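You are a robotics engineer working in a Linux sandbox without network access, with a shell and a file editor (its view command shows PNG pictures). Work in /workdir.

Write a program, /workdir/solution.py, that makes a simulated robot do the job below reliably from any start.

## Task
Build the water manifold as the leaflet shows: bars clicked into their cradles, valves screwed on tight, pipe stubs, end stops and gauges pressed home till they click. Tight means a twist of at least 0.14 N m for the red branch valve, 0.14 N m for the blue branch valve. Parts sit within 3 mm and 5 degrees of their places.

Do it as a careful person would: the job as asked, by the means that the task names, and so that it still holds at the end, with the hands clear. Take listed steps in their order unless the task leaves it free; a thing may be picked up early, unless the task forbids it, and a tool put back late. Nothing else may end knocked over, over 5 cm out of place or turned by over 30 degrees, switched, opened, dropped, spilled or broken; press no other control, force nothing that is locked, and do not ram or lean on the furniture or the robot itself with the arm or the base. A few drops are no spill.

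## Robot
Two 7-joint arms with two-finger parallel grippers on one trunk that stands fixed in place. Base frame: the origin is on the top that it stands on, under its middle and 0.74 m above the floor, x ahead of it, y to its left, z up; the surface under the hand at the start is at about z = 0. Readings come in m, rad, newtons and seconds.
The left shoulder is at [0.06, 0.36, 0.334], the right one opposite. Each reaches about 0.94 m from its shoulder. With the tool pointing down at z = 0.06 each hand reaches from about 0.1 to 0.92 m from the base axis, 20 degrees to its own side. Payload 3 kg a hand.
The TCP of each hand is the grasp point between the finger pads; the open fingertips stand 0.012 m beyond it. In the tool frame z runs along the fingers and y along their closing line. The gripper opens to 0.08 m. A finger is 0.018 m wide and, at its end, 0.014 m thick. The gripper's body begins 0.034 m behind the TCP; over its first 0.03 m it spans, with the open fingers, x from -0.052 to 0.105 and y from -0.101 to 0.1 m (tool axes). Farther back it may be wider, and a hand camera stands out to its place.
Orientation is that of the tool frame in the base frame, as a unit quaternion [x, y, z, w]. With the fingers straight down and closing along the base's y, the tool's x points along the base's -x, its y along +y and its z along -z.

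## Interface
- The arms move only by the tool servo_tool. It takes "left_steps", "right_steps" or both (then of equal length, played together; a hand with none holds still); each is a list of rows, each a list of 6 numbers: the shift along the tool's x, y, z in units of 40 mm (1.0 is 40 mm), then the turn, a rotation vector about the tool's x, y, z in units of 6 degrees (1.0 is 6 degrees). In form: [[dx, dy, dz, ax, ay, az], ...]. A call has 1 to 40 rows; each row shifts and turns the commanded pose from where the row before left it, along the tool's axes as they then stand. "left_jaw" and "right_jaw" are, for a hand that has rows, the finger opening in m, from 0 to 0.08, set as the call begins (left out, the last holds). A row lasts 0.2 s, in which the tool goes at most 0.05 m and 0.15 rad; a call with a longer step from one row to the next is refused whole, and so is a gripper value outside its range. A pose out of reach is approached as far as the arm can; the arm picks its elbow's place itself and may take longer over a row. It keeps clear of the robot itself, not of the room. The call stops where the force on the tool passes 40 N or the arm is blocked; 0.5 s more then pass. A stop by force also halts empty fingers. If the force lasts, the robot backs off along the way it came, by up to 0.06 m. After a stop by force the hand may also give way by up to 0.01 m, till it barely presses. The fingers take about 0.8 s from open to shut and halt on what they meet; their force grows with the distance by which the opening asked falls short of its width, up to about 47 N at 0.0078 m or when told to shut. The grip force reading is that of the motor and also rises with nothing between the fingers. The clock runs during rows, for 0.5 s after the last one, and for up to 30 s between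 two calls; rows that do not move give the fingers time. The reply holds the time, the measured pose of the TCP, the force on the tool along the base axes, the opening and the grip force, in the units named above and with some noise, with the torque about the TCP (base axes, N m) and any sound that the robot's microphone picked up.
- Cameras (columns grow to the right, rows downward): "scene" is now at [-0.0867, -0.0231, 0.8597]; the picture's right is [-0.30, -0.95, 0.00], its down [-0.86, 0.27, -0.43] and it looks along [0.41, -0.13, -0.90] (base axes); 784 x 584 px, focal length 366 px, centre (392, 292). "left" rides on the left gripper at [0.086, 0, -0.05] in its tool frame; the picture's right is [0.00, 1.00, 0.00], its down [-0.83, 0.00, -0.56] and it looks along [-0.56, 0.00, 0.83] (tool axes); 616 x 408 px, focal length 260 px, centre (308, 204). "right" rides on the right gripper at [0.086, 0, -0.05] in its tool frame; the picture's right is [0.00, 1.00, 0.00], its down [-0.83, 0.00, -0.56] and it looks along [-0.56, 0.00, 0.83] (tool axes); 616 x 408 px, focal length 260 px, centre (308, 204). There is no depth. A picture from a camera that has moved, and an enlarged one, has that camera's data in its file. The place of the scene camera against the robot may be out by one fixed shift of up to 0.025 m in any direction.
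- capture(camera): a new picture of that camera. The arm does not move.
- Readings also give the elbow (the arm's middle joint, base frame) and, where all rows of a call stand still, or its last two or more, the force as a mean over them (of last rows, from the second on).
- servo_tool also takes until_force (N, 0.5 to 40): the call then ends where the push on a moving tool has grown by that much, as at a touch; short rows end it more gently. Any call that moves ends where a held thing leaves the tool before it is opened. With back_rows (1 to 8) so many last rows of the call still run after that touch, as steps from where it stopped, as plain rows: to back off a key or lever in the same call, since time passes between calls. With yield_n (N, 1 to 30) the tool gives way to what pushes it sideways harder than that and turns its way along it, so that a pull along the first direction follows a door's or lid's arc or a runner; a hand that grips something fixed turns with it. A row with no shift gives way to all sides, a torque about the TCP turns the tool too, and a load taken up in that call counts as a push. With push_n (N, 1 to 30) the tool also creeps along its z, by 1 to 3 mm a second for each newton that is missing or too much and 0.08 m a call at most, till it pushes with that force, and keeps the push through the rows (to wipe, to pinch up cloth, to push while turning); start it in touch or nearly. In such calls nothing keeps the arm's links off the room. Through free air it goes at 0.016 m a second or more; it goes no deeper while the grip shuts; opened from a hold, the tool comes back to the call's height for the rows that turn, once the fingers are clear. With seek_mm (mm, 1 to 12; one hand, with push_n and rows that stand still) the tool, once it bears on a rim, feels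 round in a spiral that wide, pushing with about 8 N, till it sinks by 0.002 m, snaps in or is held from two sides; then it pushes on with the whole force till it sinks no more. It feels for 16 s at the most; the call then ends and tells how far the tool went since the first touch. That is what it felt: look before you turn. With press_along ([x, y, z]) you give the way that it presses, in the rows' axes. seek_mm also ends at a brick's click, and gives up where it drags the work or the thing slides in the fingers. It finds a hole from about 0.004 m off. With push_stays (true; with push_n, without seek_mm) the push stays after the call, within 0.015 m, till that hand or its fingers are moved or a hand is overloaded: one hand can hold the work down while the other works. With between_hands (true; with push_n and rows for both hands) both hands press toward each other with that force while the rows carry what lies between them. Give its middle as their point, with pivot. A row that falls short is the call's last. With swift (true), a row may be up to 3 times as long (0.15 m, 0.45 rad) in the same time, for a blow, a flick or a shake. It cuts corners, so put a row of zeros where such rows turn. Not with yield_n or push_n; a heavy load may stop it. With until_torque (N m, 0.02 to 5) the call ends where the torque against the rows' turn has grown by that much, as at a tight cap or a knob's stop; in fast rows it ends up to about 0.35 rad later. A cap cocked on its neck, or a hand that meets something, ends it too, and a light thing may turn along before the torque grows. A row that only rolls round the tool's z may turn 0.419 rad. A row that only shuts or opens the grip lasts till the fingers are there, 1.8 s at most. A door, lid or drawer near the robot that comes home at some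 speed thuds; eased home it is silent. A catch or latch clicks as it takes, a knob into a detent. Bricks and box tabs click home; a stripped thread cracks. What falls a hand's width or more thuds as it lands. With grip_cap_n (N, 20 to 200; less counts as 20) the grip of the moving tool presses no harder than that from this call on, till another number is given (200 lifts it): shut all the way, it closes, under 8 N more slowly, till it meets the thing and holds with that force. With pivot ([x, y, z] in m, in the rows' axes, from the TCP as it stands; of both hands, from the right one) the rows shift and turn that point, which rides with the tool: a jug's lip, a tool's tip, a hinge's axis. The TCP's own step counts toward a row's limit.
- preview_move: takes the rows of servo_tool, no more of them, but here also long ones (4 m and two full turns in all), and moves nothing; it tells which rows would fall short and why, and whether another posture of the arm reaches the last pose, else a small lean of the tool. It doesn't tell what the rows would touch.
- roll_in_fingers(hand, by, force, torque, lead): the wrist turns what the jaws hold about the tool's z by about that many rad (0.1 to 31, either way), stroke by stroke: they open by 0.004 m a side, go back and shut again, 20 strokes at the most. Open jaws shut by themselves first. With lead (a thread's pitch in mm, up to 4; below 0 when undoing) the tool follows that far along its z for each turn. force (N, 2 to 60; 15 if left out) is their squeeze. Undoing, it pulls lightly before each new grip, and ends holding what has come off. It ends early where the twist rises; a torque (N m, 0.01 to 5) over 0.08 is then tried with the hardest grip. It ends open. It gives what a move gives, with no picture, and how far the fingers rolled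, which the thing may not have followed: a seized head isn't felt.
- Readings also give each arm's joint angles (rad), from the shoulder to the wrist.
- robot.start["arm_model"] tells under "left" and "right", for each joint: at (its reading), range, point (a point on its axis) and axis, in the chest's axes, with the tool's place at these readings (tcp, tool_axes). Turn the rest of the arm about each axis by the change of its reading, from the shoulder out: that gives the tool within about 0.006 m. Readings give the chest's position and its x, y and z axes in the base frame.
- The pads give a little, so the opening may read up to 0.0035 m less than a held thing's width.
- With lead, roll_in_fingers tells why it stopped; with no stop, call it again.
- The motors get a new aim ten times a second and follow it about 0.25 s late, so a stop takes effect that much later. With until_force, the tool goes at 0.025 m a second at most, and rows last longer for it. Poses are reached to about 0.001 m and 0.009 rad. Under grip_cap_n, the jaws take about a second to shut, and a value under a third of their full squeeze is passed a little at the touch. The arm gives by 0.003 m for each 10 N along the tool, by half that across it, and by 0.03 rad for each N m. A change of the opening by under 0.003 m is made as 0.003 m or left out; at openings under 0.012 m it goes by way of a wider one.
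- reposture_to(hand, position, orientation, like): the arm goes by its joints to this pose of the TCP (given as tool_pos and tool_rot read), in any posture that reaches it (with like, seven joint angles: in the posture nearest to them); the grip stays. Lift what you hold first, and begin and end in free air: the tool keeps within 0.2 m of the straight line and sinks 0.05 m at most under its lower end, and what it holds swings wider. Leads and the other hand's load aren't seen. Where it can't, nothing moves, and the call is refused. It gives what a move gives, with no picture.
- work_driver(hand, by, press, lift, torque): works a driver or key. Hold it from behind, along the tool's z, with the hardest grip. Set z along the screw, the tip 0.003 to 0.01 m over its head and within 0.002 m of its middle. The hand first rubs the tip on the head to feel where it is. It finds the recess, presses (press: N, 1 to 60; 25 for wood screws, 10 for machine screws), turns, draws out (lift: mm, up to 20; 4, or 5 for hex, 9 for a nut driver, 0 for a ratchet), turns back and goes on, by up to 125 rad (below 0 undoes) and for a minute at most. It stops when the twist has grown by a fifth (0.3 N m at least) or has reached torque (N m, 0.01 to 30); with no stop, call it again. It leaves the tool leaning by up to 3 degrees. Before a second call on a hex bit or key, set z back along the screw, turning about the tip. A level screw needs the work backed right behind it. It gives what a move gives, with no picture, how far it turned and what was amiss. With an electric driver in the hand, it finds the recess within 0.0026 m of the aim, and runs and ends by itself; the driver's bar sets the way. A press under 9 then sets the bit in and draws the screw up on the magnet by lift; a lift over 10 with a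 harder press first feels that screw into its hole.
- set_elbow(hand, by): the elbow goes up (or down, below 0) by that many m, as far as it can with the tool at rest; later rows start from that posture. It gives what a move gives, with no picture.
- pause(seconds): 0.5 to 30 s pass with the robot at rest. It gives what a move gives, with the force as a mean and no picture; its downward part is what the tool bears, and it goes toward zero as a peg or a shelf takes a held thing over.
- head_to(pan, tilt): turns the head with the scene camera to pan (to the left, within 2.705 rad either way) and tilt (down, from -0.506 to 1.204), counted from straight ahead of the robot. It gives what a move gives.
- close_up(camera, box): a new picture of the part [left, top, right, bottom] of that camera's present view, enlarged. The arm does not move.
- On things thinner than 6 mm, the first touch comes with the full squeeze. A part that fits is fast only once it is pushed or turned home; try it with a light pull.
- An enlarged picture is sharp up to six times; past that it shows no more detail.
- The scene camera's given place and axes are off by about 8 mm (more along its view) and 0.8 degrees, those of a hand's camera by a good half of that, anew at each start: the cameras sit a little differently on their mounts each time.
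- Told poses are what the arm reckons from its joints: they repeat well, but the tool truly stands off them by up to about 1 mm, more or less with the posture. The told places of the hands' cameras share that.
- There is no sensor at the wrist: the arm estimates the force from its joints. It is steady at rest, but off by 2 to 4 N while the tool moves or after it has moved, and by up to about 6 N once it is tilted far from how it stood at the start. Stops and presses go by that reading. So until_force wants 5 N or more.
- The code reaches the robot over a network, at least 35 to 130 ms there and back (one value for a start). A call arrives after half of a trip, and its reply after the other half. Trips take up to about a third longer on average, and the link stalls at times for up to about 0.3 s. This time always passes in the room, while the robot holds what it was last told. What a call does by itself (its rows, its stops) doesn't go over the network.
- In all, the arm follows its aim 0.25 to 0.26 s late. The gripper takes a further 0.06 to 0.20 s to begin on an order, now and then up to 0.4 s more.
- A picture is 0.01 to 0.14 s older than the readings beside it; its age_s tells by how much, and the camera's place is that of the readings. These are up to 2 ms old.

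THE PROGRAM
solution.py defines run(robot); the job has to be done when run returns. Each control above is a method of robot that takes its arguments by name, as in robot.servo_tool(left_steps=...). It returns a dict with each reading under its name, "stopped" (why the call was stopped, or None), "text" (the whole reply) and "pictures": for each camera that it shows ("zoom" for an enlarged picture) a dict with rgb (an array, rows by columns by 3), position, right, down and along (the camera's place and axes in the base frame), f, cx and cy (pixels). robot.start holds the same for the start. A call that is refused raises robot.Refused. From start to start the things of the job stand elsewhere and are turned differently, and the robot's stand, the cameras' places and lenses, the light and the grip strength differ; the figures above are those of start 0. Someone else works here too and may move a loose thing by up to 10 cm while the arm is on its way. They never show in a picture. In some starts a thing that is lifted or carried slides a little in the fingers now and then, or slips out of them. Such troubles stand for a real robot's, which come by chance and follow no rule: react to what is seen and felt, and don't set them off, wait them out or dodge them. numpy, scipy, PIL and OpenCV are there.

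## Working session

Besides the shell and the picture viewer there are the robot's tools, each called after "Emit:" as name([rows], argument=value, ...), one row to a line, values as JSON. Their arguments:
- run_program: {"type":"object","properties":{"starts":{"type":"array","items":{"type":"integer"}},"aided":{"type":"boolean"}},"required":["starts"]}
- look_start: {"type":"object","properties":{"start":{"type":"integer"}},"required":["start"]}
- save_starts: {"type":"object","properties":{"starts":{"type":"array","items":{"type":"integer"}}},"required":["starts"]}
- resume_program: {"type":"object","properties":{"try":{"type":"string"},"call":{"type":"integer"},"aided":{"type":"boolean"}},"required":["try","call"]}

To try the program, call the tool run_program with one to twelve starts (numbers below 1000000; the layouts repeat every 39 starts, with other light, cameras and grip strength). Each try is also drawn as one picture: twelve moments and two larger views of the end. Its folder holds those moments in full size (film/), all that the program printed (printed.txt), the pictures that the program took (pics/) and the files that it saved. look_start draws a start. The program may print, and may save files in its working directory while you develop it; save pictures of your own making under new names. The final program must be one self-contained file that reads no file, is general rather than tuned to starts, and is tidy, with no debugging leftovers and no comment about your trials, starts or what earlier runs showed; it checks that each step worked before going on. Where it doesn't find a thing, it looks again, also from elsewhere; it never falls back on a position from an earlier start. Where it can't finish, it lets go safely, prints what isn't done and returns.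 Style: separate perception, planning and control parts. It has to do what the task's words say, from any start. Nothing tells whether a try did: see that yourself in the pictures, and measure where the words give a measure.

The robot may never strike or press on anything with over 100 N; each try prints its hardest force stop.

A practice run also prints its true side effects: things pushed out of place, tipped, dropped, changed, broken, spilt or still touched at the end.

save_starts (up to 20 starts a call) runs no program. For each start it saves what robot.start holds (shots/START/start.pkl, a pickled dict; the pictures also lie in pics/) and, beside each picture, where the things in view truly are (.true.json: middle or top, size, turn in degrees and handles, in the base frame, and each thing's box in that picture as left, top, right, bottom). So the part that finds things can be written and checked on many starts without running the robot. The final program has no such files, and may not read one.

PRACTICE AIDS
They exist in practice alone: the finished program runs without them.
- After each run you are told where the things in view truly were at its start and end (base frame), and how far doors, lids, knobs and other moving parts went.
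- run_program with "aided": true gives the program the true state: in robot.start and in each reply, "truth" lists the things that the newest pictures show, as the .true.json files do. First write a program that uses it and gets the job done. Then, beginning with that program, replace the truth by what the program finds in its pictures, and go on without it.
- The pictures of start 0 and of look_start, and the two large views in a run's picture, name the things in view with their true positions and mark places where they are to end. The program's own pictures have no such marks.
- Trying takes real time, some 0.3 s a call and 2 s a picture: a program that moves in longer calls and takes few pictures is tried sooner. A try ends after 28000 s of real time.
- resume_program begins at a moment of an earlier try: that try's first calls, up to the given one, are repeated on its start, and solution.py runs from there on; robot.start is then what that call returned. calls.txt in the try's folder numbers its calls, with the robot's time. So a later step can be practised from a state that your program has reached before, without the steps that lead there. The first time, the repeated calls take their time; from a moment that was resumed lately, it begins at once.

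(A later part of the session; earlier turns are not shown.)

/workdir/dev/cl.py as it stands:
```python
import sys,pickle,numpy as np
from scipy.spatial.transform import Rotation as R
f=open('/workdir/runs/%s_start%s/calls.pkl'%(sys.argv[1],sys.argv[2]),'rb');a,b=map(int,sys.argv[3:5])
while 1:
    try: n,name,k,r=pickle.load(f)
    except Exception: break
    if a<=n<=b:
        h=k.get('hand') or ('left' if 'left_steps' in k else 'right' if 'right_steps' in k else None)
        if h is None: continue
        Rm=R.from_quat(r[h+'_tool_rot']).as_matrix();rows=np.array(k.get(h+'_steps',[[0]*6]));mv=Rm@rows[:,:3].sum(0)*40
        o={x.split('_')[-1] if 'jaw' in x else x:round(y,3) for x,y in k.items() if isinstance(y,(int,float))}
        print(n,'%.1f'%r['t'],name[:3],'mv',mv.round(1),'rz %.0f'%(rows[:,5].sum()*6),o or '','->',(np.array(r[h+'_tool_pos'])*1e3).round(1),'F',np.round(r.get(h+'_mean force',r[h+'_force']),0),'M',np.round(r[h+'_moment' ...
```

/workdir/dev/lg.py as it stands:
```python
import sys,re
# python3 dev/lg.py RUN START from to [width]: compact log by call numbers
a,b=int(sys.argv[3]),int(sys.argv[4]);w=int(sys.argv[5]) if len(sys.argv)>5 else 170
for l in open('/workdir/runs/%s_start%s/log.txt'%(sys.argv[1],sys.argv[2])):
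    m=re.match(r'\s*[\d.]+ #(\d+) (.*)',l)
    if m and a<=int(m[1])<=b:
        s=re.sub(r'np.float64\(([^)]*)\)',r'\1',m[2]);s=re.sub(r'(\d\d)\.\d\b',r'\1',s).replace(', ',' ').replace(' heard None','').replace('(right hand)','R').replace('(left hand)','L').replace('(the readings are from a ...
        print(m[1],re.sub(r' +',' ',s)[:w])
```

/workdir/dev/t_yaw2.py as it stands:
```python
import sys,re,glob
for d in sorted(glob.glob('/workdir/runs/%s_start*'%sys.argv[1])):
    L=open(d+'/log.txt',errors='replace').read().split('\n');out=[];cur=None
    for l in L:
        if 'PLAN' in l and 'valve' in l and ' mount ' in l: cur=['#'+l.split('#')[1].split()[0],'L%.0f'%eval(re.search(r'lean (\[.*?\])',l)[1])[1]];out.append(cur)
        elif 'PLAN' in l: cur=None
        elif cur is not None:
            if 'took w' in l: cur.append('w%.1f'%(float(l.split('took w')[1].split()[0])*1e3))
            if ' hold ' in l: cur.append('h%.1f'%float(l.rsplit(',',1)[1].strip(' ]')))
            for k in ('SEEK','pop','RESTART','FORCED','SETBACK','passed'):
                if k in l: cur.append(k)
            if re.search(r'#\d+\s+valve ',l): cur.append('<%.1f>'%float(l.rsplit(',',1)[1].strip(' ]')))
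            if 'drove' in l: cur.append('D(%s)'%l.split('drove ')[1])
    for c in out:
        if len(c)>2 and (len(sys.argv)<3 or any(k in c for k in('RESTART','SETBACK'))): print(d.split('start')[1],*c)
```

```bash
cd /workdir && python3 dev/t_yaw2.py 044 | head -60; cat dev/trace.py
```

```text
43 #350 L0 w22.8 h0.0 h-0.0 <0.7> D(1 True 3.06) <0.1>
43 #505 L0 w22.8 h0.0 h-0.0 <-0.0> FORCED RESTART <12.5> D(1 True 3.06) <12.3> D(-1 False 0.0) <-87.3> RESTART <0.4> D(1 False 2.0) <12.1> <12.5> D(1 False 2.06) <12.3> <12.8> D(1 False 2.11) <12.4> <11.9> D(1 False 2.17) <11.9> <12.6> D(1 False 2.22) <12.3> <12.5> D(1 False 2.28) <12.4>
43 #1042 L0 w22.8 h0.0 h0.0 SEEK <-0.6> D(1 True 3.06) <-0.4>
43 #1189 L15 w22.8 h0.0 h0.0 <0.9> D(1 True 3.06) <0.6>
43 #1428 L30 w22.8 h-0.0 h-0.0 <-0.8> D(1 True 3.06) <-0.5>
43 #1626 L0 w24.3 h-0.9 h1.6 <-9.0> RESTART <0.3> D(1 True 3.06) <-2.2>
45 #279 L0 w22.8 h0.0 h-0.0 <-0.7> D(1 True 3.06) <0.3>
45 #473 L0 w22.8 h-0.0 h-0.0 <-0.4> FORCED RESTART <-12.4> D(1 True 3.06) <-12.9> D(-1 False 0.0) <65.1> RESTART <0.1> D(1 False 2.06) <-12.7> <-12.7> D(1 False 2.11) <-13.1> <-12.5> D(1 False 2.17) <-12.9> <-12.6> D(1 False 2.22) <-12.9> <-12.6> D(1 False 2.28) <-13.1> <-13.0> D(1 False 2.33) <-12.7>
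45 #1015 L0 w22.8 h-0.0 h0.0 SEEK <0.3> D(1 True 3.06) <0.5>
45 #1153 L0 w22.8 h-0.0 h0.0 SEEK <-0.1> D(1 True 3.06) <-0.5>
45 #1318 L0 w22.8 h0.0 h0.0 <-0.1> D(1 True 3.06) <0.2>
45 #1522 L0 w24.1 h11.1 h2.8 <6.6> RESTART <0.8> D(1 True 3.06) <-2.1>
60 #265 L0 w23.0 h0.0 h-0.0 <0.4> D(1 True 3.06) <0.3>
60 #426 L0 w23.0 h0.0 h-0.0 SEEK <0.6> FORCED RESTART <11.3> D(1 True 3.06) <10.6> D(-1 False 0.0) <-50.3> RESTART <0.3> D(1 False 2.0) <11.2> <11.0> D(1 False 2.06) <10.4> <10.7> D(1 False 2.11) <10.1> <10.8> D(1 False 2.17) <11.5> <10.6> D(1 False 2.22) <11.4> <10.9> D(1 False 2.28) <11.4>
60 #969 L0 w23.0 h0.0 h0.0 SEEK <-0.3> D(1 True 3.06) <-0.8>
60 #1122 L15 w23.0 h-0.0 h-0.0 <0.3> D(1 True 3.06) <0.3>
60 #1293 L0 w23.8 h-0.8 h-0.8 SEEK <-1.7> D(1 True 3.0) <4.6> D(-1 False 0.0) <-41.4> RESTART <0.2> D(1 False 2.06) <5.0> <5.0> D(1 False 2.11) <5.1> <5.1> D(1 False 2.17) <5.2> <5.2> D(1 False 2.22) <5.1> <5.1> D(1 False 2.28) <5.1> <5.0> D(1 False 2.33) <4.9>
60 #1785 L0 w23.0 h-0.0 h-0.0 pop SEEK <-0.2> D(1 True 3.06) <-0.9>
61 #311 L0 w22.9 h-0.0 h-0.0 <0.1> D(1 True 3.06) <1.2>
61 #502 L0 w22.9 h0.0 h-0.0 <-0.2> FORCED RESTART <-11.9> D(1 True 3.06) <-11.4> D(-1 False 0.0) <24.2> RESTART <0.1> D(1 False 2.06) <-11.9> <-11.8> D(1 False 2.11) <-12.3> <-11.9> D(1 False 2.17) <-11.6> <-12.0> D(1 False 2.22) <-12.6> <-12.3> D(1 False 2.28) <-12.0> <-11.7> D(1 False 2.33) <-11.8>
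61 #1071 L0 w22.9 h0.0 h0.0 SEEK <0.0> D(1 True 3.06) <-0.5>
61 #1221 L0 w24.1 h4.6 h-1.3 SEEK <3.8> D(1 True 3.06) <4.2>
61 #1414 L0 w22.9 h-0.0 h-0.0 <0.2> D(1 True 3.06) <-0.7>
61 #2149 L15 w22.9 h-0.0 h-0.0 SETBACK SETBACK SETBACK SETBACK SETBACK SETBACK
68 #310 L0 w22.9 h0.0 h0.0 SEEK <0.6> D(1 True 3.06) <1.0>
68 #497 L0 w22.9 h-0.0 h-0.0 <0.3> FORCED RESTART <12.1> D(1 True 3.06) <12.3> D(-1 False 0.0) <42.9> RESTART <0.8> D(1 False 2.0) <12.4> <12.4> D(1 False 2.06) <12.3> <12.2> D(1 False 2.11) <12.1> <12.4> D(1 False 2.17) <12.1> <12.5> D(1 False 2.22) <12.4> <12.2> D(1 False 2.28) <12.0>
68 #1028 L0 w22.9 h-0.0 h0.0 SEEK <-0.8> D(1 True 3.06) <-0.8>
68 #1197 L0 w22.9 h-0.0 h-0.0 SEEK <0.7> D(1 True 3.06) <-0.4>
68 #1368 L0 w22.9 h0.0 h-0.0 <0.5> D(1 True 3.06) <0.7>
68 #1524 L0 w22.9 h-0.0 h0.0 SEEK <0.5> D(1 True 3.06) <-0.3>
71 #285 L0 w22.9 h0.0 h0.0 <-0.8> D(1 True 3.06) <0.1>
71 #450 L0 w22.9 h-0.0 h-0.0 SEEK <-0.8> FORCED RESTART <-12.7> D(1 True 3.06) <-12.2> D(-1 False 0.0) <19.1> RESTART <-0.4> D(1 False 2.06) <-12.0> <-11.8> D(1 False 2.11) <-12.2> <-12.3> D(1 False 2.17) <-12.1> <-12.4> D(1 False 2.22) <-12.2> <-12.1> D(1 False 2.28) <-11.8> <-12.4> D(1 False 2.33) <-11.9>
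71 #1057 L0 w23.8 h0.0 h0.0 <0.3> D(1 True 3.06) <0.5>
71 #1194 L0 w22.9 h-0.0 h-0.0 SEEK <0.4> D(1 True 3.06) <0.0>
71 #1370 L0 w22.9 h-0.0 h-0.0 SEEK <-0.0> D(1 True 3.06) <0.3>
71 #1562 L0 w22.9 h0.0 h-0.0 <-0.3> D(1 True 3.06) <-0.2>
75 #307 L0 w23.0 h0.0 h0.0 pop passed <-0.3> D(1 True 3.06) <0.3>
75 #557 L0 w23.0 h0.0 h-0.0 <-0.2> FORCED RESTART <12.2> D(1 True 3.06) <12.4> D(-1 False 0.0) <44.6> RESTART <0.5> D(1 False 2.0) <12.4> <12.1> D(1 False 2.06) <12.8> <11.9> D(1 False 2.11) <12.5> <12.6> D(1 False 2.17) <12.8> <12.6> D(1 False 2.22) <13.2> <11.7> D(1 False 2.28) <11.8>
75 #1090 L0 w23.0 h-0.0 h0.0 <-0.2> D(1 True 3.06) <-0.6>
75 #1230 L0 w23.0 h-0.0 h-0.0 SEEK <-0.1> D(1 True 3.06) <-0.1>
75 #1411 L0 w23.0 h0.0 h0.0 SEEK pop h0.0 h-0.0 SEEK h0.0 h0.0 SEEK pop SETBACK h-0.0
75 #1609 L0 w24.5 h19.0 h0.3 <1.6> D(1 True 3.06) <1.5>
75 #1813 L0 w23.9 h9.7 h1.5 <4.9> RESTART <1.1> D(1 True 3.06) <-1.7>
76 #268 L0 w22.9 h0.0 h0.0 SEEK <0.1> D(1 True 3.06) <-0.0>
76 #439 L0 w22.9 h0.0 h-0.0 <-0.1> FORCED RESTART <-11.3> D(1 True 3.06) <-12.2> D(-1 False 0.0) <128.1> RESTART <1.0> D(1 False 2.06) <-12.0> <-12.2> D(1 False 2.11) <-12.2> <-11.6> D(1 False 2.17) <-11.4> <-11.9> D(1 False 2.22) <-11.9> <-11.8> D(1 False 2.28) <-12.0> <-12.1> D(1 False 2.33) <-11.6>
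76 #962 L0 SETBACK
76 #1040 L0 w22.9 h-0.0 h-0.0 pop <-0.1> D(1 True 3.06) <-0.8>
76 #1176 L0 w22.9 h-0.0 h0.0 <0.4> D(1 True 3.06) <0.6>
76 #1352 L0 w22.9 h-0.0 h-0.0 <0.2> D(1 True 3.06) <0.6>
76 #1532 L0 w23.9 h-0.0 h0.0 SEEK <0.6> D(1 True 3.06) <0.8>
82 #371 L0 w22.8 h0.0 h-0.0 SEEK <-0.1> D(1 True 3.06) <-0.5>
82 #524 L0 w22.8 h0.0 h-0.0 SEEK <-0.5> FORCED RESTART <12.2> D(1 True 3.06) <11.6> D(-1 False 0.0) <86.5> RESTART <1.0> D(1 False 2.0) <11.4> <12.5> D(1 False 2.06) <12.6> <12.6> D(1 False 2.11) <12.5> <12.3> D(1 False 2.17) <11.9> <12.0> D(1 False 2.22) <12.1> <12.7> D(1 False 2.28) <12.5>
82 #1057 L0 w22.8 h0.0 h0.0 <-0.9> D(1 True 3.06) <-1.8>
82 #1197 L15 w22.8 h0.0 h0.0 <-0.2> D(1 True 3.06) <-0.6>
82 #1401 L30 w22.8 h-0.0 h0.0 <0.1> D(1 True 3.06) <-0.1>
82 #1595 L0 w22.8 h-0.0 h0.0 <-0.8> D(1 True 3.06) <-0.9>
86 #311 L0 w22.9 h0.0 h0.0 pop SEEK <0.2> D(1 True 3.06) <0.7>
86 #479 L0 w22.9 h0.0 h-0.0 <-0.4> FORCED RESTART <-12.4> D(1 True 3.06) <-12.4> D(-1 False 0.0) <23.7> RESTART <-0.4> D(1 False 2.06) <-12.4> <-12.0> D(1 False 2.11) <-12.2> <-12.5> D(1 False 2.17) <-11.9> <-12.1> D(1 False 2.22) <-12.1> <-12.2> D(1 False 2.28) <-12.3> <-12.5> D(1 False 2.33) <-12.2>
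86 #1092 L0 w24.2 h-31.4 SETBACK h0.2
86 #1143 L0 w22.9 h0.0 h-0.0 SEEK <0.0> D(1 True 3.06) <-0.7>


# ---------------- development tracing ----------------
import time,pickle,traceback,os
_L=open('log.txt','w');_J={}
def _log(*a):
    t=_J['job'].body.reading['t'] if _J else 0
    print('%6.1f #%d'%(t,_J.get('n',0)),*a,file=_L,flush=True)
def _mm(v): return np.round(np.asarray(v)*1000,1).tolist()
def _dg(v): return np.round(np.asarray(v)/DEG,1).tolist()
def _d(A,B):
    D=inverse(A)@B;return _mm(D[:3,3]),_dg(rotvec(D[:3,:3]))
def _wrap(cls,name,before=None,after=None):
    old=getattr(cls,name)
    def new(self,*a,**k):
        c=before(self,*a,**k) if before else None
        r=old(self,*a,**k)
        if after: after(self,c,r,*a,**k)
        return r
    setattr(cls,name,new)
def _wire(v,things,name):
    im=np.ascontiguousarray(v.rgb[...,::-1])
    for t in things:
        P,n,i=outline(v,t,things,count=500)
        for u in v.project(P).round().astype(int): im[u[1],u[0]]=(0,255,0)
    cv2.imwrite('o%04d_%s.jpg'%(_J['n'],name),im)
class _R:
    def __init__(s,r): s.r=r;s.start=r.start;s.Refused=r.Refused
    def __getattr__(s,n):
        f=getattr(s.r,n)
        def g(**k):
            _J['n']=_J.get('n',0)+1
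            try: r=f(**k)
            except s.r.Refused as e: _J['n']-=1;_log('REFUSED',n,str(e)[:40]);raise
            for p in (r.get('pictures') or {}).values(): p['nums']=[_J.get('p',0)];_J['p']=_J.get('p',0)+1
            if n=='roll_in_fingers' or r.get('heard') or r.get('stopped'):
                h=k.get('hand') or ('left' if 'left_steps' in k else 'right')
                st=str(r.get('stopped'));st=st.replace('the force on the tool changed by as much as was asked','touch').split(';')[0][-70:]
                _log('   ',n[:5],st,'heard',r.get('heard'),'pos',_mm(r.get(h+'_tool_pos',0)),'F',r.get(h+'_force'),'w',r.get(h+'_gripper_width'),*(('rolled',r.get('fingers rolled'),r.get('strokes'),'M',r.get(h+'_moment')) if n[0:2]=='ro' else ()))
            return r
        return g
def _scene(j): return [(t.kind,t.colour,t.pose) for t in j.scene.things]
_wrap(Pilot,'survey',None,lambda s,c,r:(_log('survey',len(s.scene.loose),'missing',dict(s.scene.missing()),'board',_mm(s.scene.board.pose[:3,3]),[_mm(c.on_tool[:3,3]) for c in s.cameras.values()]),pickle.dump(_scene(s),open('scene.pkl','wb'))))
_wrap(Pilot,'look_over',lambda s,p:_log('LOOK_OVER',_mm(p)))
_wrap(Pilot,'look_everywhere',lambda s,p:_log('LOOK_EVERYWHERE',dict(s.scene.missing())))
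_wrap(Planner,'next_move',lambda s,p:time.process_time(),lambda s,c,m,p:(_log('PLAN',p.part,'%.0fs'%(time.process_time()-c),*((m.hand,m.way,m.thing,_mm(m.thing.middle),'w',_mm(m.grasp.width),'lean',_dg([lean_of(m.pick.tool),lean_of(m.drop.tool)]),'to',_mm(m.drop.tool[:3,3]),'cost %.1f'%m.cost) if m else ('NONE',))),pickle.dump(_scene(s),open('scene_last.pkl','wb'))))
_fp=Body.fine_picture
def _fine(s,h): p=_fp(s,h);p['nums']=list(range(p['nums'][0],p['nums'][0]+4));return p
Body.fine_picture=_fine
def _cv(s,c,v,shot): v.spec=(shot.picture.get('nums'),None,s.cast,[carry(shot.tool,f.corners) for f in hand_shape(round(shot.opening/MM)).solids[:4]],shot.balls);v.cam=s
_wrap(Camera,'view',None,_cv)
_D=open('dump.pkl','wb')
def _dump(tag,views,things,extra): pickle.dump((tag,_J['n'],[(v.spec[0],v.pose)+v.spec[2:] for v in views],[(t.kind,t.colour,t.pose) for t in things],extra),_D);_D.flush()
def _str(s,c,r,views,*a):
    new=[t for t in s.loose if t not in c[0]];_log('  STRAYS %.0fs'%(time.process_time()-c[1]),[(str(t),_mm(t.middle),t.pose[2,:3].round(2).tolist()) for t in new],'missing',dict(s.missing()))
    if views: _wire(views[0],s.things,'stray')
_wrap(Scene,'add_strays',lambda s,v,*a:(_dump('stray',v,s.things,a),(list(s.loose),time.process_time()))[1],_str)
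_wrap(Scene,'confirm',None,lambda s,c,r,t,v:r or (_log('  UNCONFIRMED',t,_mm(t.middle)),_wire(v[0],s.things,'unconf')))
def _upd(s,c,r,views,*a):
    new=[t for t in s.loose if t not in c];gone=[t for t in c if t not in s.loose]
    if a and views and (new or gone):
        _log('  update new',[(str(t),_mm(t.middle),round(t.axis[2],1)) for t in new],'gone',[(str(t),_mm(t.middle)) for t in gone]);_wire(views[0],s.things,'upd')
_wrap(Scene,'update',lambda s,v,*a:(_dump('update',v,s.things,a[:2]),list(s.loose))[1],_upd)
_wrap(Fitter,'approach',None,lambda s,c,r,m:_log('  approach',None if r is None else _d(m.grasp.tool,r)))
_wrap(Fitter,'take',None,lambda s,c,r,m,t:_log('  took w',s.body.width(m.hand),s.body.reading[m.hand+'_gripper_force']))
_fih=fit_in_hand
def fit_in_hand(thing,tool,w,views,others):
    p=thing.pose;_dump('hold',views,others,(thing.kind,thing.colour,p,tool,w));r=_fih(thing,tool,w,views,others);D=inverse(tool)@thing.pose@inverse(p)@tool
    _log('  hold %.2f'%r,_mm(D[:3,3]),_dg(rotvec(D[:3,:3])));_J['views']=views;_wire(views[-1],[thing]+others,'hold');return r
def _aim(s,c,r,p):
    _J['home']=r;part=r@s.hold;_log('  aim part-nominal',_mm(part[:3,3]-p.part.pose[:3,3]),'tool',_mm(r[:3,3]))
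_wrap(Fitter,'aim',None,_aim)
_wrap(Fitter,"seek",None,lambda s,c,r,h,home:_log('  SEEK left',_mm(r),_mm(s.body.tool(h)[:3,3]-home[:3,3])))
_wrap(Fitter,'press',None,lambda s,c,r,h,z,*m:_log('  press',r,'F',(s.body.force(h)-z).round(0).tolist(),'zero',z.round(0).tolist()))
def _rel(s,lift):
    if s.move.way=='mount' and 'home' in _J: _log('  release at home+',_mm(s.body.tool(s.move.hand)[:3,3]-_J['home'][:3,3]),_d(_J['home'],s.body.tool(s.move.hand))[1])
_wrap(Fitter,'release',_rel)
_wrap(Fitter,'press_home',lambda s,p,c:_log('PRESS_HOME',p,s.body.clicks,c))
_wrap(Job,'undo',lambda s,p:_log('UNDO',p.part,_mm(p.part.middle)))
_wrap(Screwer,'study',None,lambda s,c,r:_log('  valve 0.00',*_d(s.valve.pose,r.pose)))
_wrap(Screwer,'restart_thread',lambda s,v,t:_log('  RESTART'))
_wrap(Screwer,'drive',None,lambda s,c,r,v,t:_log('  drove',t,s.place.tight,round(s.place.turns,2)))
_wrap(Screwer,'screw',lambda s:_log('SCREW',s.valve,_mm(s.valve.pose[:3,3])),lambda s,c,r:_log('  screwed',s.place.tight,round(s.place.turns,2)))
_wrap(Planner,'pressing_station',None,lambda s,c,r,p:_log('  pressing',r and (r.hand,_mm(carry(inverse(p.pose),r.tool[:3,3])),_dg(lean_of(r.tool)),round(r.cost,1))))
def _guard(s,p):
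    if time.process_time()-_J['c0']>1200 or time.time()-_J['t0']>8000: raise RuntimeError('dev guard')
_wrap(Job,'fetch',_guard)
_wrap(Planner,'next_move',_guard)
_wrap(Planner,'turning_station',None,lambda s,c,r,*a:_log('  turning',r and (r[0].hand,_dg(r[1:]),round(r[0].cost,1))))
_wrap(Fitter,'ease_in',lambda s,h,z,f,d:(s.body.tool(h)[2,3]-f,s.body.tool(h)[:3,3]),lambda s,c,r,h,z,f,d:c[0]>SUNK['bar'] and _log('  EASED from',_mm(c[0]),'way',d.round(1).tolist(),'moved',_mm(s.body.tool(h)[:3,3]-c[1])))
_wrap(Fitter,'put_on',None,lambda s,c,r,p:_log('  on:' if s.body.tool(s.move.hand)[2,3]-r[1]<SUNK[p.part.kind] else '  NOT SEATED','above',_mm(s.body.tool(s.move.hand)[2,3]-r[1]),'F',(s.body.force(s.move.hand)-r[0]).round(1).tolist()))
_wrap(Body,'reaches',None,lambda s,c,r,h,g:r or _log('  NO REACH',h,_mm(g[:3,3]),s.posture(h).tolist()))
def _sw(s,c,r,h,q,*a):
    if np.abs(s.posture(h)-q).max()>.3: _log('  POSTURE OFF',h,q.round(2).tolist(),s.posture(h).round(2).tolist())
_wrap(Body,'swing',None,_sw)
_C=open('calls.pkl','wb')
def _call(s,c,r,name,**k):
    pickle.dump((_J['n'],name,k,{a:b for a,b in r.items() if a not in('pictures','text')}),_C);_C.flush()
_wrap(Body,'call',None,_call)
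_wrap(Job,'recover',lambda s,h,e:_log('SETBACK',h,e,'w',s.body.width(h)))
def run(robot):
    t0=_J['t0']=time.time();_J['c0']=time.process_time();job=_J['job']=Job(_R(robot))
    try: job.work()
    except Exception as e: _log('CRASH',traceback.format_exc());print('CRASH',repr(e))
    job.finish();_log('END',[str(p.part) for p in job.places if not p.done],'real',round(time.time()-t0),'cpu',round(time.process_time()))
```

```bash
cd /workdir && python3 dev/lg.py 044 45 473 800 | head -60
```

```text
473 PLAN blue valve 1s left mount blue valve [554 334 29] w 24 lean [0.0 0.0] to [362 -150 105] cost 2.2
478  approach ([-1.1 -0.1 0.0] [0.0 0.0 -4.0])
484  took w 0.0228 43
490  hold 0.69 [-0.4 0.0 -0.2] [0.0 0.0 -0.0]
490  aim part-nominal [-0.6 -0.5 -0.0] tool [362 -150 104]
494  hold 0.72 [-0.1 0.1 0.0] [0.0 0.0 -0.0]
494  aim part-nominal [-0.7 -0.0 -0.0] tool [362 -150 104]
502  on: above 6.1 F [-3.5 2.7 7.4]
506  release at home+ [-0.9 0.7 6.1] [0.1 0.2 -0.1]
508  turning ('left' [-225 80] 2.0)
508 SCREW blue valve [362 -150 48]
518  valve 0.00 [0.3 -0.4 6.5] [0.0 0.0 -0.4]
518  FORCED 2
518  RESTART
544  valve 0.00 [0.3 -0.3 6.5] [0.0 0.0 -12]
628  drove 1 True 3.06
636  valve 0.00 [0.7 -0.2 0.9] [0.0 0.0 -12]
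723  drove -1 False 0.0
731  valve 0.00 [0.6 -0.4 5.4] [0.0 0.0 65]
731  RESTART
753  valve 0.00 [0.3 -0.3 4.7] [0.0 0.0 0.1]
```

```bash
cd /workdir && python3 dev/cl.py 044 45 612 756 | cut -c1-150
```

```text
612 852.1 ser mv [-0.2  0.1 -0.1] rz 20  -> [ 362.1 -150.3  113.1] F [-1.  2.  4.] M [-0.03 -0.12  0.09] w22.8  
613 853.3 ser mv [-0.1  0.1 -0.1] rz 20  -> [ 362.  -150.2  113. ] F [-1.  0.  4.] M [ 0.11 -0.04 -0.02] w22.8  
614 854.5 ser mv [-0.1  0.1 -0.1] rz 20  -> [ 361.9 -150.1  112.9] F [-1.  1.  3.] M [0.08 0.01 0.02] w22.8  
615 855.7 ser mv [-0.1  0.1 -0.1] rz 20  -> [ 361.8 -149.8  112.8] F [-2.  1.  1.] M [-0.1  -0.29  0.14] w22.8  
616 856.9 ser mv [ 0.   0.3 -0.1] rz 20  -> [ 361.8 -149.7  112.7] F [-1.  1. -1.] M [-0.15  0.    0.01] w22.8  
617 858.1 ser mv [ 0.   0.1 -0.1] rz 20  -> [ 361.9 -149.5  112.6] F [-3. -0. -2.] M [ 0.14 -0.44 -0.12] w22.8  
618 859.3 ser mv [ 0.2  0.2 -0.1] rz 20  -> [ 362.  -149.5  112.5] F [-0. -1. -1.] M [ 0.26  0.08 -0.09] w22.8  
619 860.5 ser mv [ 0.1 -0.  -0.1] rz 20  -> [ 362.1 -149.4  112.4] F [-2. -1. -0.] M [0.06 0.   0.32] w22.8  
620 861.5 ser mv [0. 0. 0.] rz 0 {'grip_cap_n': 200, 'jaw': 0.036} -> [ 362.2 -149.4  112.4] F [-2. -1. -0.] M [ 0.11 -0.02  0.09] w36.0  
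621 862.9 ser mv [-0.   0.   2.3] rz 0  -> [ 362.2 -149.5  114.1] F [-2. -0. -0.] M [-0.09 -0.15  0.06] w36.0  
622 865.9 ser mv [0. 0. 0.] rz -270  -> [ 361.7 -149.6  114.6] F [-2.  1. -1.] M [ 0.01 -0.18 -0.05] w36.0  
623 867.3 ser mv [0. 0. 0.] rz 0 {'grip_cap_n': 28, 'jaw': 0.0} -> [ 362.2 -150.   114.5] F [-1.  0. -0.] M [ 0.08 -0.01  0.  ] w22.8  
624 868.7 ser mv [-0.   0.  -1.5] rz 0  -> [ 362.1 -149.9  114.6] F [-2.  2.  5.] M [0.13 0.05 0.  ] w22.8  
625 870.4 ser mv [ 0.3 -0.4 -0.1] rz 20  -> [ 362.3 -149.9  114.1] F [-2.  2.  2.] M [ 0.03 -0.29  0.23] w24.4  
626 871.4 ser mv [0. 0. 0.] rz 0 {'grip_cap_n': 200, 'jaw': 0.036} -> [ 362.4 -150.1  112.6] F [-2.  2.  0.] M [ 0.15 -0.18  0.08] w36.3  
627 872.8 ser mv [ 0.  -0.   1.6] rz 0  -> [ 362.4 -150.2  114.4] F [-2.  1. -1.] M [ 0.16 -0.15  0.15] w36.3  
628 874.4 ser mv [ 0.1 -0.1 50. ] rz 0  -> [ 362.2 -150.   164.4] F [-2.  3. -2.] M [-0.31  0.04  0.08] w36.3  
629 875.4 ser mv [0. 0. 0.] rz 25  -> [ 362.7 -150.5  164.3] F [-2.  3. -1.] M [-0.19 -0.13 -0.06] w36.3  
633 878.3 ser mv [0. 0. 0.] rz -70  -> [ 362.4 -150.1  164.4] F [-2. -0. -1.] M [ 0.04 -0.14 -0.1 ] w36.3  
637 882.8 ser mv [0. 0. 0.] rz 250  -> [ 362.5 -150.3  163.9] F [-1.  0. -0.] M [ 0.04 -0.06  0.12] w36.3  
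638 885.4 ser mv [  0.4   0.1 -50. ] rz 0 {'until_force': 9} -> [ 362.4 -150.5  114. ] F [0. 0. 0.] M [-0.01  0.01 -0.04] w36.3  
639 886.6 ser mv [ 0.  0. -0.] rz 0  -> [ 362.5 -150.5  114.3] F [0. 1. 0.] M [ 0.    0.01 -0.04] w36.3  
640 888.2 ser mv [ 0.   0.  -4.3] rz 0  -> [ 362.5 -150.2  110.6] F [ 1. -0.  0.] M [ 0.12  0.05 -0.13] w36.3  
641 889.0 ser mv [0. 0. 0.] rz 0  -> [ 362.5 -150.2  110.6] F [ 1. -0.  0.] M [ 0.1   0.05 -0.12] w36.3  
642 890.0 ser mv [0. 0. 0.] rz 0 {'grip_cap_n': 200, 'jaw': 0.0} -> [ 362.5 -150.2  110.6] F [ 1. -0.  0.] M [ 0.11  0.06 -0.1 ] w22.8  
643 891.4 ser mv [ 0.   0.  -1.5] rz 0  -> [ 362.5 -150.2  110.6] F [0. 2. 5.] M [ 0.12  0.1  -0.09] w22.8  
644 892.6 ser mv [-0.   0.   0.1] rz -20  -> [ 362.8 -150.1  110.6] F [-2.  2.  4.] M [ 0.08 -0.15 -0.14] w22.8  
645 893.8 ser mv [0.2 0.2 0.1] rz -20  -> [ 362.8 -149.9  110.8] F [-2.  2.  6.] M [-0.11 -0.05  0.13] w22.8  
646 895.0 ser mv [-0.1  0.2  0.1] rz -20  -> [ 362.8 -149.7  110.9] F [-4.  4.  5.] M [ 0.06 -0.3   0.03] w22.8  
647 896.2 ser mv [-0.1  0.2  0.1] rz -20  -> [ 362.9 -149.5  110.9] F [-3.  1.  4.] M [ 0.26 -0.15  0.06] w22.8  
648 897.4 ser mv [0.  0.2 0.1] rz -20  -> [ 362.7 -149.3  111. ] F [-4.  2.  6.] M [ 0.11 -0.15 -0.13] w22.8  
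649 898.6 ser mv [-0.3  0.1  0.1] rz -20  -> [ 362.5 -149.3  111.1] F [0. 2. 5.] M [ 0.23  0.13 -0.04] w22.8  
650 899.8 ser mv [-0.2 -0.1  0.1] rz -20  -> [ 361.8 -149.1  111.1] F [-3.  2.  4.] M [ 0.09 -0.09  0.02] w22.8  
651 901.0 ser mv [-0.7 -0.1  0.1] rz -20  -> [ 361.7 -149.2  111.2] F [-2.  1.  5.] M [ 0.29 -0.04 -0.02] w22.8  
652 902.2 ser mv [-0.1 -0.1  0.1] rz -20  -> [ 361.5 -149.4  111.3] F [-2.  3.  7.] M [ 0.07  0.08 -0.01] w22.8  
653 903.4 ser mv [-0.1 -0.3  0.1] rz -20  -> [ 361.4 -149.6  111.4] F [-4.  1.  7.] M [ 0.26 -0.25 -0.07] w22.8  
654 904.6 ser mv [-0.  -0.2  0.1] rz -20  -> [ 361.5 -150.   111.7] F [-2.  4.  6.] M [-0.13 -0.14 -0.06] w22.8  
655 905.8 ser mv [ 0.2 -0.3  0.1] rz -20  -> [ 361.5 -150.2  111.8] F [-3.  4.  8.] M [-0.02 -0.09 -0.02] w22.8  
656 907.0 ser mv [ 0.1 -0.2  0.1] rz -20  -> [ 361.6 -150.4  111.9] F [-5.  5.  7.] M [-0.13 -0.21 -0.05] w22.8  
657 908.5 ser mv [0. 0. 0.] rz 0 {'grip_cap_n': 200, 'jaw': 0.036} -> [ 361.6 -150.3  111.8] F [-3.  3.  0.] M [-0.17 -0.2  -0.02] w35.6  
658 909.9 ser mv [0.  0.  0.8] rz 0  -> [ 361.9 -150.6  109.6] F [-3.  2.  0.] M [-0.11 -0.22 -0.05] w35.6  
659 912.9 ser mv [0. 0. 0.] rz 270  -> [ 361.6 -150.8  109.5] F [-0. -0. -2.] M [ 0.05 -0.08 -0.1 ] w35.6  
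660 914.2 ser mv [0. 0. 0.] rz 0 {'grip_cap_n': 28, 'jaw': 0.0} -> [ 362.1 -149.7  109.4] F [-0.  1. -1.] M [ 0.1  -0.09 -0.15] w22.8  
661 915.6 ser mv [ 0.   0.  -1.5] rz 0  -> [ 362.1 -149.7  109.4] F [-1.  1.  1.] M [ 0.13 -0.05 -0.14] w22.8  
662 916.9 ser mv [0.1 1.2 0.1] rz -20  -> [ 362.1 -149.6  109.5] F [-3. -1.  2.] M [-0.08 -0.26 -0.16] w22.8  
663 918.0 ser mv [-0.   0.1  0.1] rz -20  -> [ 362.1 -149.7  109.6] F [-2. -2.  3.] M [-0.09 -0.13  0.  ] w22.8  
664 919.3 ser mv [ 0.  -0.1  0.1] rz -20  -> [ 362.1 -149.8  109.7] F [-2. -1.  2.] M [-0.09 -0.15 -0.04] w22.8  
665 920.5 ser mv [ 0.  -0.1  0.1] rz -20  -> [ 362.1 -149.8  109.8] F [-3. -2.  3.] M [ 0.08 -0.05 -0.01] w22.8  
666 921.7 ser mv [0.  0.  0.1] rz -20  -> [ 362.2 -149.9  109.9] F [-3. -3.  5.] M [ 0.08 -0.22  0.08] w22.8  
667 922.9 ser mv [ 0.1 -0.1  0.1] rz -20  -> [ 362.3 -149.9  109.9] F [-3. -4.  4.] M [ 0.21 -0.15  0.03] w22.8  
668 924.2 ser mv [0.1 0.  0.1] rz -20  -> [ 362.4 -149.9  110. ] F [-2. -2.  5.] M [ 0.27 -0.2   0.09] w22.8  
669 925.4 ser mv [0.1 0.  0.1] rz -20  -> [ 362.5 -149.9  110.1] F [-4. -2.  5.] M [ 0.18 -0.1   0.05] w22.8  
670 926.5 ser mv [0.1 0.  0.1] rz -20  -> [ 362.5 -149.9  110.2] F [-4. -1.  5.] M [-0.05 -0.27 -0.1 ] w22.8  
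671 927.8 ser mv [ 0.  -0.   0.1] rz -20  -> [ 362.5 -149.8  110.3] F [-4. -2.  5.] M [ 0.03 -0.16  0.06] w22.8  
672 929.0 ser mv [-0.   0.1  0.1] rz -20  -> [ 362.6 -149.8  110.4] F [-4. -1.  3.] M [ 0.07 -0.24  0.08] w22.8  
673 930.1 ser mv [0.1 0.  0.1] rz -20  -> [ 362.4 -149.9  110.3] F [-3. -1.  4.] M [-0.01  0.02  0.13] w22.8  
674 931.3 ser mv [-0.2 -0.2  0.1] rz -20  -> [ 362.4 -149.8  110.4] F [-4. -0.  4.] M [-0.01  0.01 -0.01] w22.8  
675 932.8 ser mv [0. 0. 0.] rz 0 {'grip_cap_n': 200, 'jaw': 0.036} -> [ 362.5 -149.8  110.3] F [-2.  1. -0.] M [-0.1  -0.03 -0.01] w36.0  
676 934.2 ser mv [0.  0.  0.8] rz 0  -> [ 362.  -148.9  109.1] F [-2.  1.  1.] M [-0.08 -0.06 -0.06] w36.0  
677 937.2 ser mv [0. 0. 0.] rz 270  -> [ 362.  -149.2  109.1] F [-2.  2. -0.] M [ 0.03 -0.42  0.08] w36.0  
678 938.6 ser mv [0. 0. 0.] rz 0 {'grip_cap_n': 28, 'jaw': 0.0} -> [ 361.9 -149.3  109.1] F [-3.  1. -0.] M [ 0.02 -0.38  0.08] w22.8  
679 940.0 ser mv [ 0.  -0.  -1.5] rz 0  -> [ 361.9 -149.4  109.1] F [-4.  3.  4.] M [ 0.05 -0.34  0.09] w22.8  
680 941.2 ser mv [-0.  -0.2  0.1] rz -20  -> [ 361.8 -149.7  109.2] F [-4.  4.  5.] M [-0.05 -0.22 -0.01] w22.8  
681 942.4 ser mv [ 0.  -0.3  0.1] rz -20  -> [ 361.7 -149.9  109.3] F [-2.  3.  6.] M [-0.02 -0.03  0.04] w22.8  
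682 943.6 ser mv [-0.  -0.2  0.1] rz -20  -> [ 361.7 -150.1  109.4] F [-4.  2.  7.] M [-0.01 -0.2  -0.04] w22.8  
683 944.8 ser mv [ 0.1 -0.2  0.1] rz -20  -> [ 361.7 -150.2  109.5] F [-3.  3.  2.] M [ 0.   -0.25 -0.07] w22.8  
684 946.0 ser mv [ 0.  -0.1  0.1] rz -20  -> [ 361.9 -150.4  109.7] F [-4.  2.  3.] M [ 0.21 -0.16  0.12] w22.8  
685 947.2 ser mv [ 0.3 -0.1  0.1] rz -20  -> [ 362.  -150.5  109.8] F [-4.  5.  3.] M [-0.14 -0.14 -0.15] w22.8  
686 948.4 ser mv [ 0.1 -0.1  0.1] rz -20  -> [ 362.2 -150.5  109.9] F [-4.  2.  3.] M [ 0.03 -0.21  0.11] w22.8  
687 949.6 ser mv [0.2 0.1 0.1] rz -20  -> [ 362.3 -150.5  110. ] F [-1.  3.  6.] M [ 0.04 -0.05  0.03] w22.8  
688 950.8 ser mv [0.1 0.  0.1] rz -20  -> [ 362.7 -150.5  110. ] F [-4.  3.  8.] M [ 0.08 -0.03 -0.03] w22.8  
689 952.0 ser mv [0.4 0.1 0.1] rz -20  -> [ 362.8 -150.4  110.1] F [-6.  3.  6.] M [ 0.14 -0.25 -0.03] w22.8  
690 953.2 ser mv [0.1 0.1 0.1] rz -20  -> [ 362.8 -150.2  110.2] F [-5.  3.  7.] M [ 0.06 -0.1   0.01] w22.8  
691 954.4 ser mv [-0.1  0.2  0.1] rz -20  -> [ 362.8 -150.1  110.3] F [-3.  4.  5.] M [-0.03 -0.12 -0.07] w22.8  
692 955.6 ser mv [-0.   0.1  0.1] rz -20  -> [ 362.7 -150.   110.4] F [-4.  3.  7.] M [ 0.11 -0.02  0.05] w22.8  
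693 956.8 ser mv [-0.1  0.1  0.1] rz -20  -> [ 362.5 -149.6  110.6] F [-5.  4.  7.] M [-0.1  -0.14 -0.11] w22.8  
694 958.2 ser mv [0. 0. 0.] rz 0 {'grip_cap_n': 200, 'jaw': 0.036} -> [ 362.6 -149.5  110.5] F [-2.  2.  0.] M [-0.14 -0.13 -0.08] w36.0  
695 959.6 ser mv [-0.   0.   0.7] rz 0  -> [ 362.4 -149.6  108.1] F [-1.  1.  1.] M [-0.05  0.01 -0.05] w36.0  
696 962.8 ser mv [0. 0. 0.] rz 270  -> [ 362.2 -150.4  108.1] F [-2. -0.  0.] M [ 0.09 -0.02 -0.06] w36.0  
697 964.2 ser mv [0. 0. 0.] rz 0 {'grip_cap_n': 28, 'jaw': 0.0} -> [ 362.4 -150.1  108.1] F [-3.  1.  1.] M [ 0.04 -0.18 -0.05] w24.8  
698 965.6 ser mv [-0.   0.  -1.5] rz 0  -> [ 362.4 -150.1  108.1] F [-3.  2.  3.] M [ 0.06 -0.19 -0.05] w24.8  
699 966.8 ser mv [0.1 0.4 0.1] rz -20  -> [ 362.5 -150.   108.2] F [-1.  5.  5.] M [-0.15 -0.12  0.03] w24.8  
700 968.0 ser mv [0.1 0.1 0.1] rz -20  -> [ 362.5 -149.9  108.3] F [-2.  3.  6.] M [-0.12  0.01 -0.03] w24.8  
701 969.2 ser mv [-0.   0.1  0.1] rz -20  -> [ 362.5 -149.9  108.3] F [-1.  2.  6.] M [-0.02  0.06 -0.04] w24.8  
702 970.5 ser mv [-0.   0.   0.1] rz -20  -> [ 362.4 -149.8  108.4] F [-2.  0.  4.] M [ 0.26 -0.12 -0.08] w24.8  
703 971.7 ser mv [-0.1  0.1  0.1] rz -20  -> [ 362.3 -149.7  108.5] F [-4.  3.  4.] M [ 0.03 -0.2  -0.14] w24.8  
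704 972.9 ser mv [-0.1  0.1  0.1] rz -20  -> [ 362.2 -149.7  108.6] F [-5.  4.  6.] M [-0.02 -0.18  0.04] w24.8  
705 974.1 ser mv [-0.1 -0.   0.1] rz -20  -> [ 362.1 -149.7  108.7] F [-4.  4.  6.] M [-0.08  0.04 -0.04] w24.8  
706 975.3 ser mv [-0.1 -0.   0.1] rz -20  -> [ 362.  -149.7  108.8] F [-6.  4.  6.] M [ 0.   -0.23  0.15] w24.8  
707 976.5 ser mv [-0.1 -0.   0.1] rz -20  -> [ 362.  -149.7  109. ] F [-5.  3.  6.] M [ 0.17 -0.22 -0.11] w24.8  
708 977.7 ser mv [-0.  -0.   0.1] rz -20  -> [ 361.9 -149.8  109.1] F [-4.  4.  8.] M [ 0.13  0.11 -0.1 ] w24.8  
709 978.9 ser mv [-0.1 -0.1  0.1] rz -20  -> [ 361.9 -149.9  109.2] F [-4.  5.  8.] M [0.03 0.23 0.01] w24.8  
710 980.1 ser mv [ 0.  -0.1  0.1] rz -20  -> [ 361.9 -150.1  109.3] F [-5.  5.  8.] M [-0.08 -0.21 -0.02] w24.8  
711 981.3 ser mv [ 0.1 -0.2  0.1] rz -20  -> [ 362.  -150.2  109.4] F [-6.  3.  7.] M [ 0.1  -0.3  -0.08] w24.8  
712 982.7 ser mv [0. 0. 0.] rz 0 {'grip_cap_n': 200, 'jaw': 0.036} -> [ 362.  -150.1  109.4] F [-1. -1. -1.] M [ 0.1  -0.29 -0.11] w35.6  
713 984.1 ser mv [0.  0.  0.8] rz 0  -> [ 362.9 -150.3  107.4] F [-1. -1.  0.] M [ 0.05 -0.21 -0.06] w35.6  
714 987.1 ser mv [0. 0. 0.] rz 270  -> [ 363.  -150.1  107.5] F [-2. -0. -1.] M [ 0.08 -0.13 -0.07] w35.6  
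715 988.5 ser mv [0. 0. 0.] rz 0 {'grip_cap_n': 28, 'jaw': 0.0} -> [ 362.6 -150.4  107.5] F [-3. -0. -1.] M [ 0.04 -0.12 -0.13] w24.8  
716 989.9 ser mv [-0.   0.  -1.5] rz 0  -> [ 362.6 -150.4  107.5] F [-3.  1.  2.] M [ 0.04 -0.13 -0.12] w24.8  
717 991.1 ser mv [-0.3 -0.4  0.1] rz -20  -> [ 362.7 -150.3  107.6] F [-4.  2.  5.] M [ 0.2  -0.31  0.03] w24.8  
718 992.3 ser mv [0.1 0.1 0.1] rz -20  -> [ 362.8 -150.1  107.7] F [-2.  3.  7.] M [ 0.05  0.12 -0.17] w24.8  
719 993.5 ser mv [0.  0.2 0.1] rz -20  -> [ 362.9 -149.9  107.7] F [-2.  3.  6.] M [ 0.1   0.08 -0.16] w24.8  
720 994.7 ser mv [0.  0.2 0.1] rz -20  -> [ 363.  -149.8  107.7] F [-3.  2.  4.] M [ 0.06 -0.15  0.17] w24.8  
721 996.2 ser mv [0. 0. 0.] rz 0 {'grip_cap_n': 200, 'jaw': 0.036} -> [ 363.  -149.6  107.6] F [-2.  0. -1.] M [ 0.02 -0.19  0.19] w35.6  
722 997.6 ser mv [0.  0.  1.3] rz 0  -> [ 362.7 -149.4  106.7] F [-2.  0. -1.] M [-0.1  -0.18  0.15] w35.6  
723 999.2 ser mv [ 0.1  0.1 50. ] rz 0  -> [ 362.6 -149.6  157.5] F [-3.  2. -1.] M [-0.2  -0.34 -0.04] w35.6  
724 1001.0 ser mv [0. 0. 0.] rz -120  -> [ 362.6 -150.5  157.3] F [-1. -2.  1.] M [ 0.27 -0.05 -0.01] w35.6  
728 1003.7 ser mv [0. 0. 0.] rz -70  -> [ 362.1 -150.   157.4] F [-2.  2. -0.] M [-0.06 -0.14 -0.03] w35.6  
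732 1006.2 ser mv [0. 0. 0.] rz -8  -> [ 362.1 -150.   157.4] F [-0.  2.  0.] M [-0.12  0.02  0.05] w35.6  
733 1008.6 ser mv [  0.1  -0.5 -45.8] rz 0 {'until_force': 9} -> [ 362.6 -150.6  111.5] F [-1. -2.  1.] M [ 0.32 -0.3   0.05] w35.6  
734 1009.8 ser mv [-0. -0. -0.] rz 0  -> [ 362.6 -150.5  111.6] F [-1. -2.  1.] M [ 0.32 -0.3   0.05] w35.6  
735 1011.2 ser mv [0. 0. 0.] rz 0 {'grip_cap_n': 28, 'jaw': 0.0} -> [ 362.2 -149.9  111.5] F [-2. -1.  1.] M [ 0.29 -0.25  0.04] w22.8  
736 1013.1 ser mv [-0.4  0.6  6.3] rz 0  -> [ 362.1 -149.9  111.5] F [  2.  -7. -13.] M [ 0.16 -0.33  0.04] w22.8  
737 1015.7 ser mv [0. 0. 0.] rz 64  -> [ 362.2 -150.   111.2] F [  3.  -7. -14.] M [0.05 0.08 0.15] w22.8  
738 1017.3 ser mv [ 0.   0.  -3.8] rz 0  -> [ 362.2 -150.   111.2] F [ 1. -4. -7.] M [0.16 0.12 0.17] w22.8  
739 1018.7 ser mv [ 0.   0.  -2.7] rz 0  -> [ 362.2 -150.   111.2] F [-0. -2. -0.] M [0.18 0.13 0.16] w22.8  
740 1020.1 ser mv [-0.2  0.3 -1.3] rz 0  -> [ 362.2 -150.   111.2] F [-1. -1.  2.] M [0.23 0.15 0.17] w22.8  
741 1021.5 ser mv [-0.3  0.4 -0.8] rz 0  -> [ 362.1 -150.   111.2] F [ 1. -2.  4.] M [0.24 0.14 0.15] w22.8  
742 1022.9 ser mv [-0.   0.3  0.6] rz 0  -> [ 362.1 -150.   111.2] F [ 1. -5.  3.] M [0.23 0.17 0.17] w22.8  
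743 1024.3 ser mv [ 0.  -0.   0.5] rz 0  -> [ 362.1 -150.   111.2] F [ 2. -6.  1.] M [0.21 0.17 0.16] w22.8  
744 1025.9 ser mv [0. 0. 0.] rz 0 {'grip_cap_n': 200, 'jaw': 0.036} -> [ 362.2 -150.   111.1] F [-0. -2. -0.] M [0.17 0.14 0.16] w36.0  
745 1027.5 ser mv [ 0.  0. 50.] rz 0  -> [ 361.1 -149.1  160.2] F [-0.  1. -1.] M [ 0.   -0.09 -0.05] w36.0  
746 1028.3 ser mv [0. 0. 0.] rz 13  -> [ 362.  -148.8  159.8] F [-1.  0. -1.] M [ 0.01 -0.11  0.02] w36.0  
750 1031.1 ser mv [0. 0. 0.] rz -70  -> [ 361.7 -149.5  160.6] F [-1.  0.  1.] M [ 0.01 -0.13 -0.08] w36.0  
754 1033.6 ser mv [0. 0. 0.] rz 12  -> [ 361.7 -149.3  160. ] F [-4. -0.  1.] M [ 0.15 -0.43  0.09] w36.0  
755 1036.2 ser mv [  1.1  -1.7 -48.8] rz 0 {'until_force': 9} -> [ 362.4 -150.3  111.2] F [-0.  1.  2.] M [-0.02  0.05  0.11] w36.0  
756 1037.4 ser mv [-0. -0. -0.] rz -0  -> [ 362.4 -150.2  111.4] F [-0.  1.  2.] M [-0.03  0.06  0.11] w36.0  
```

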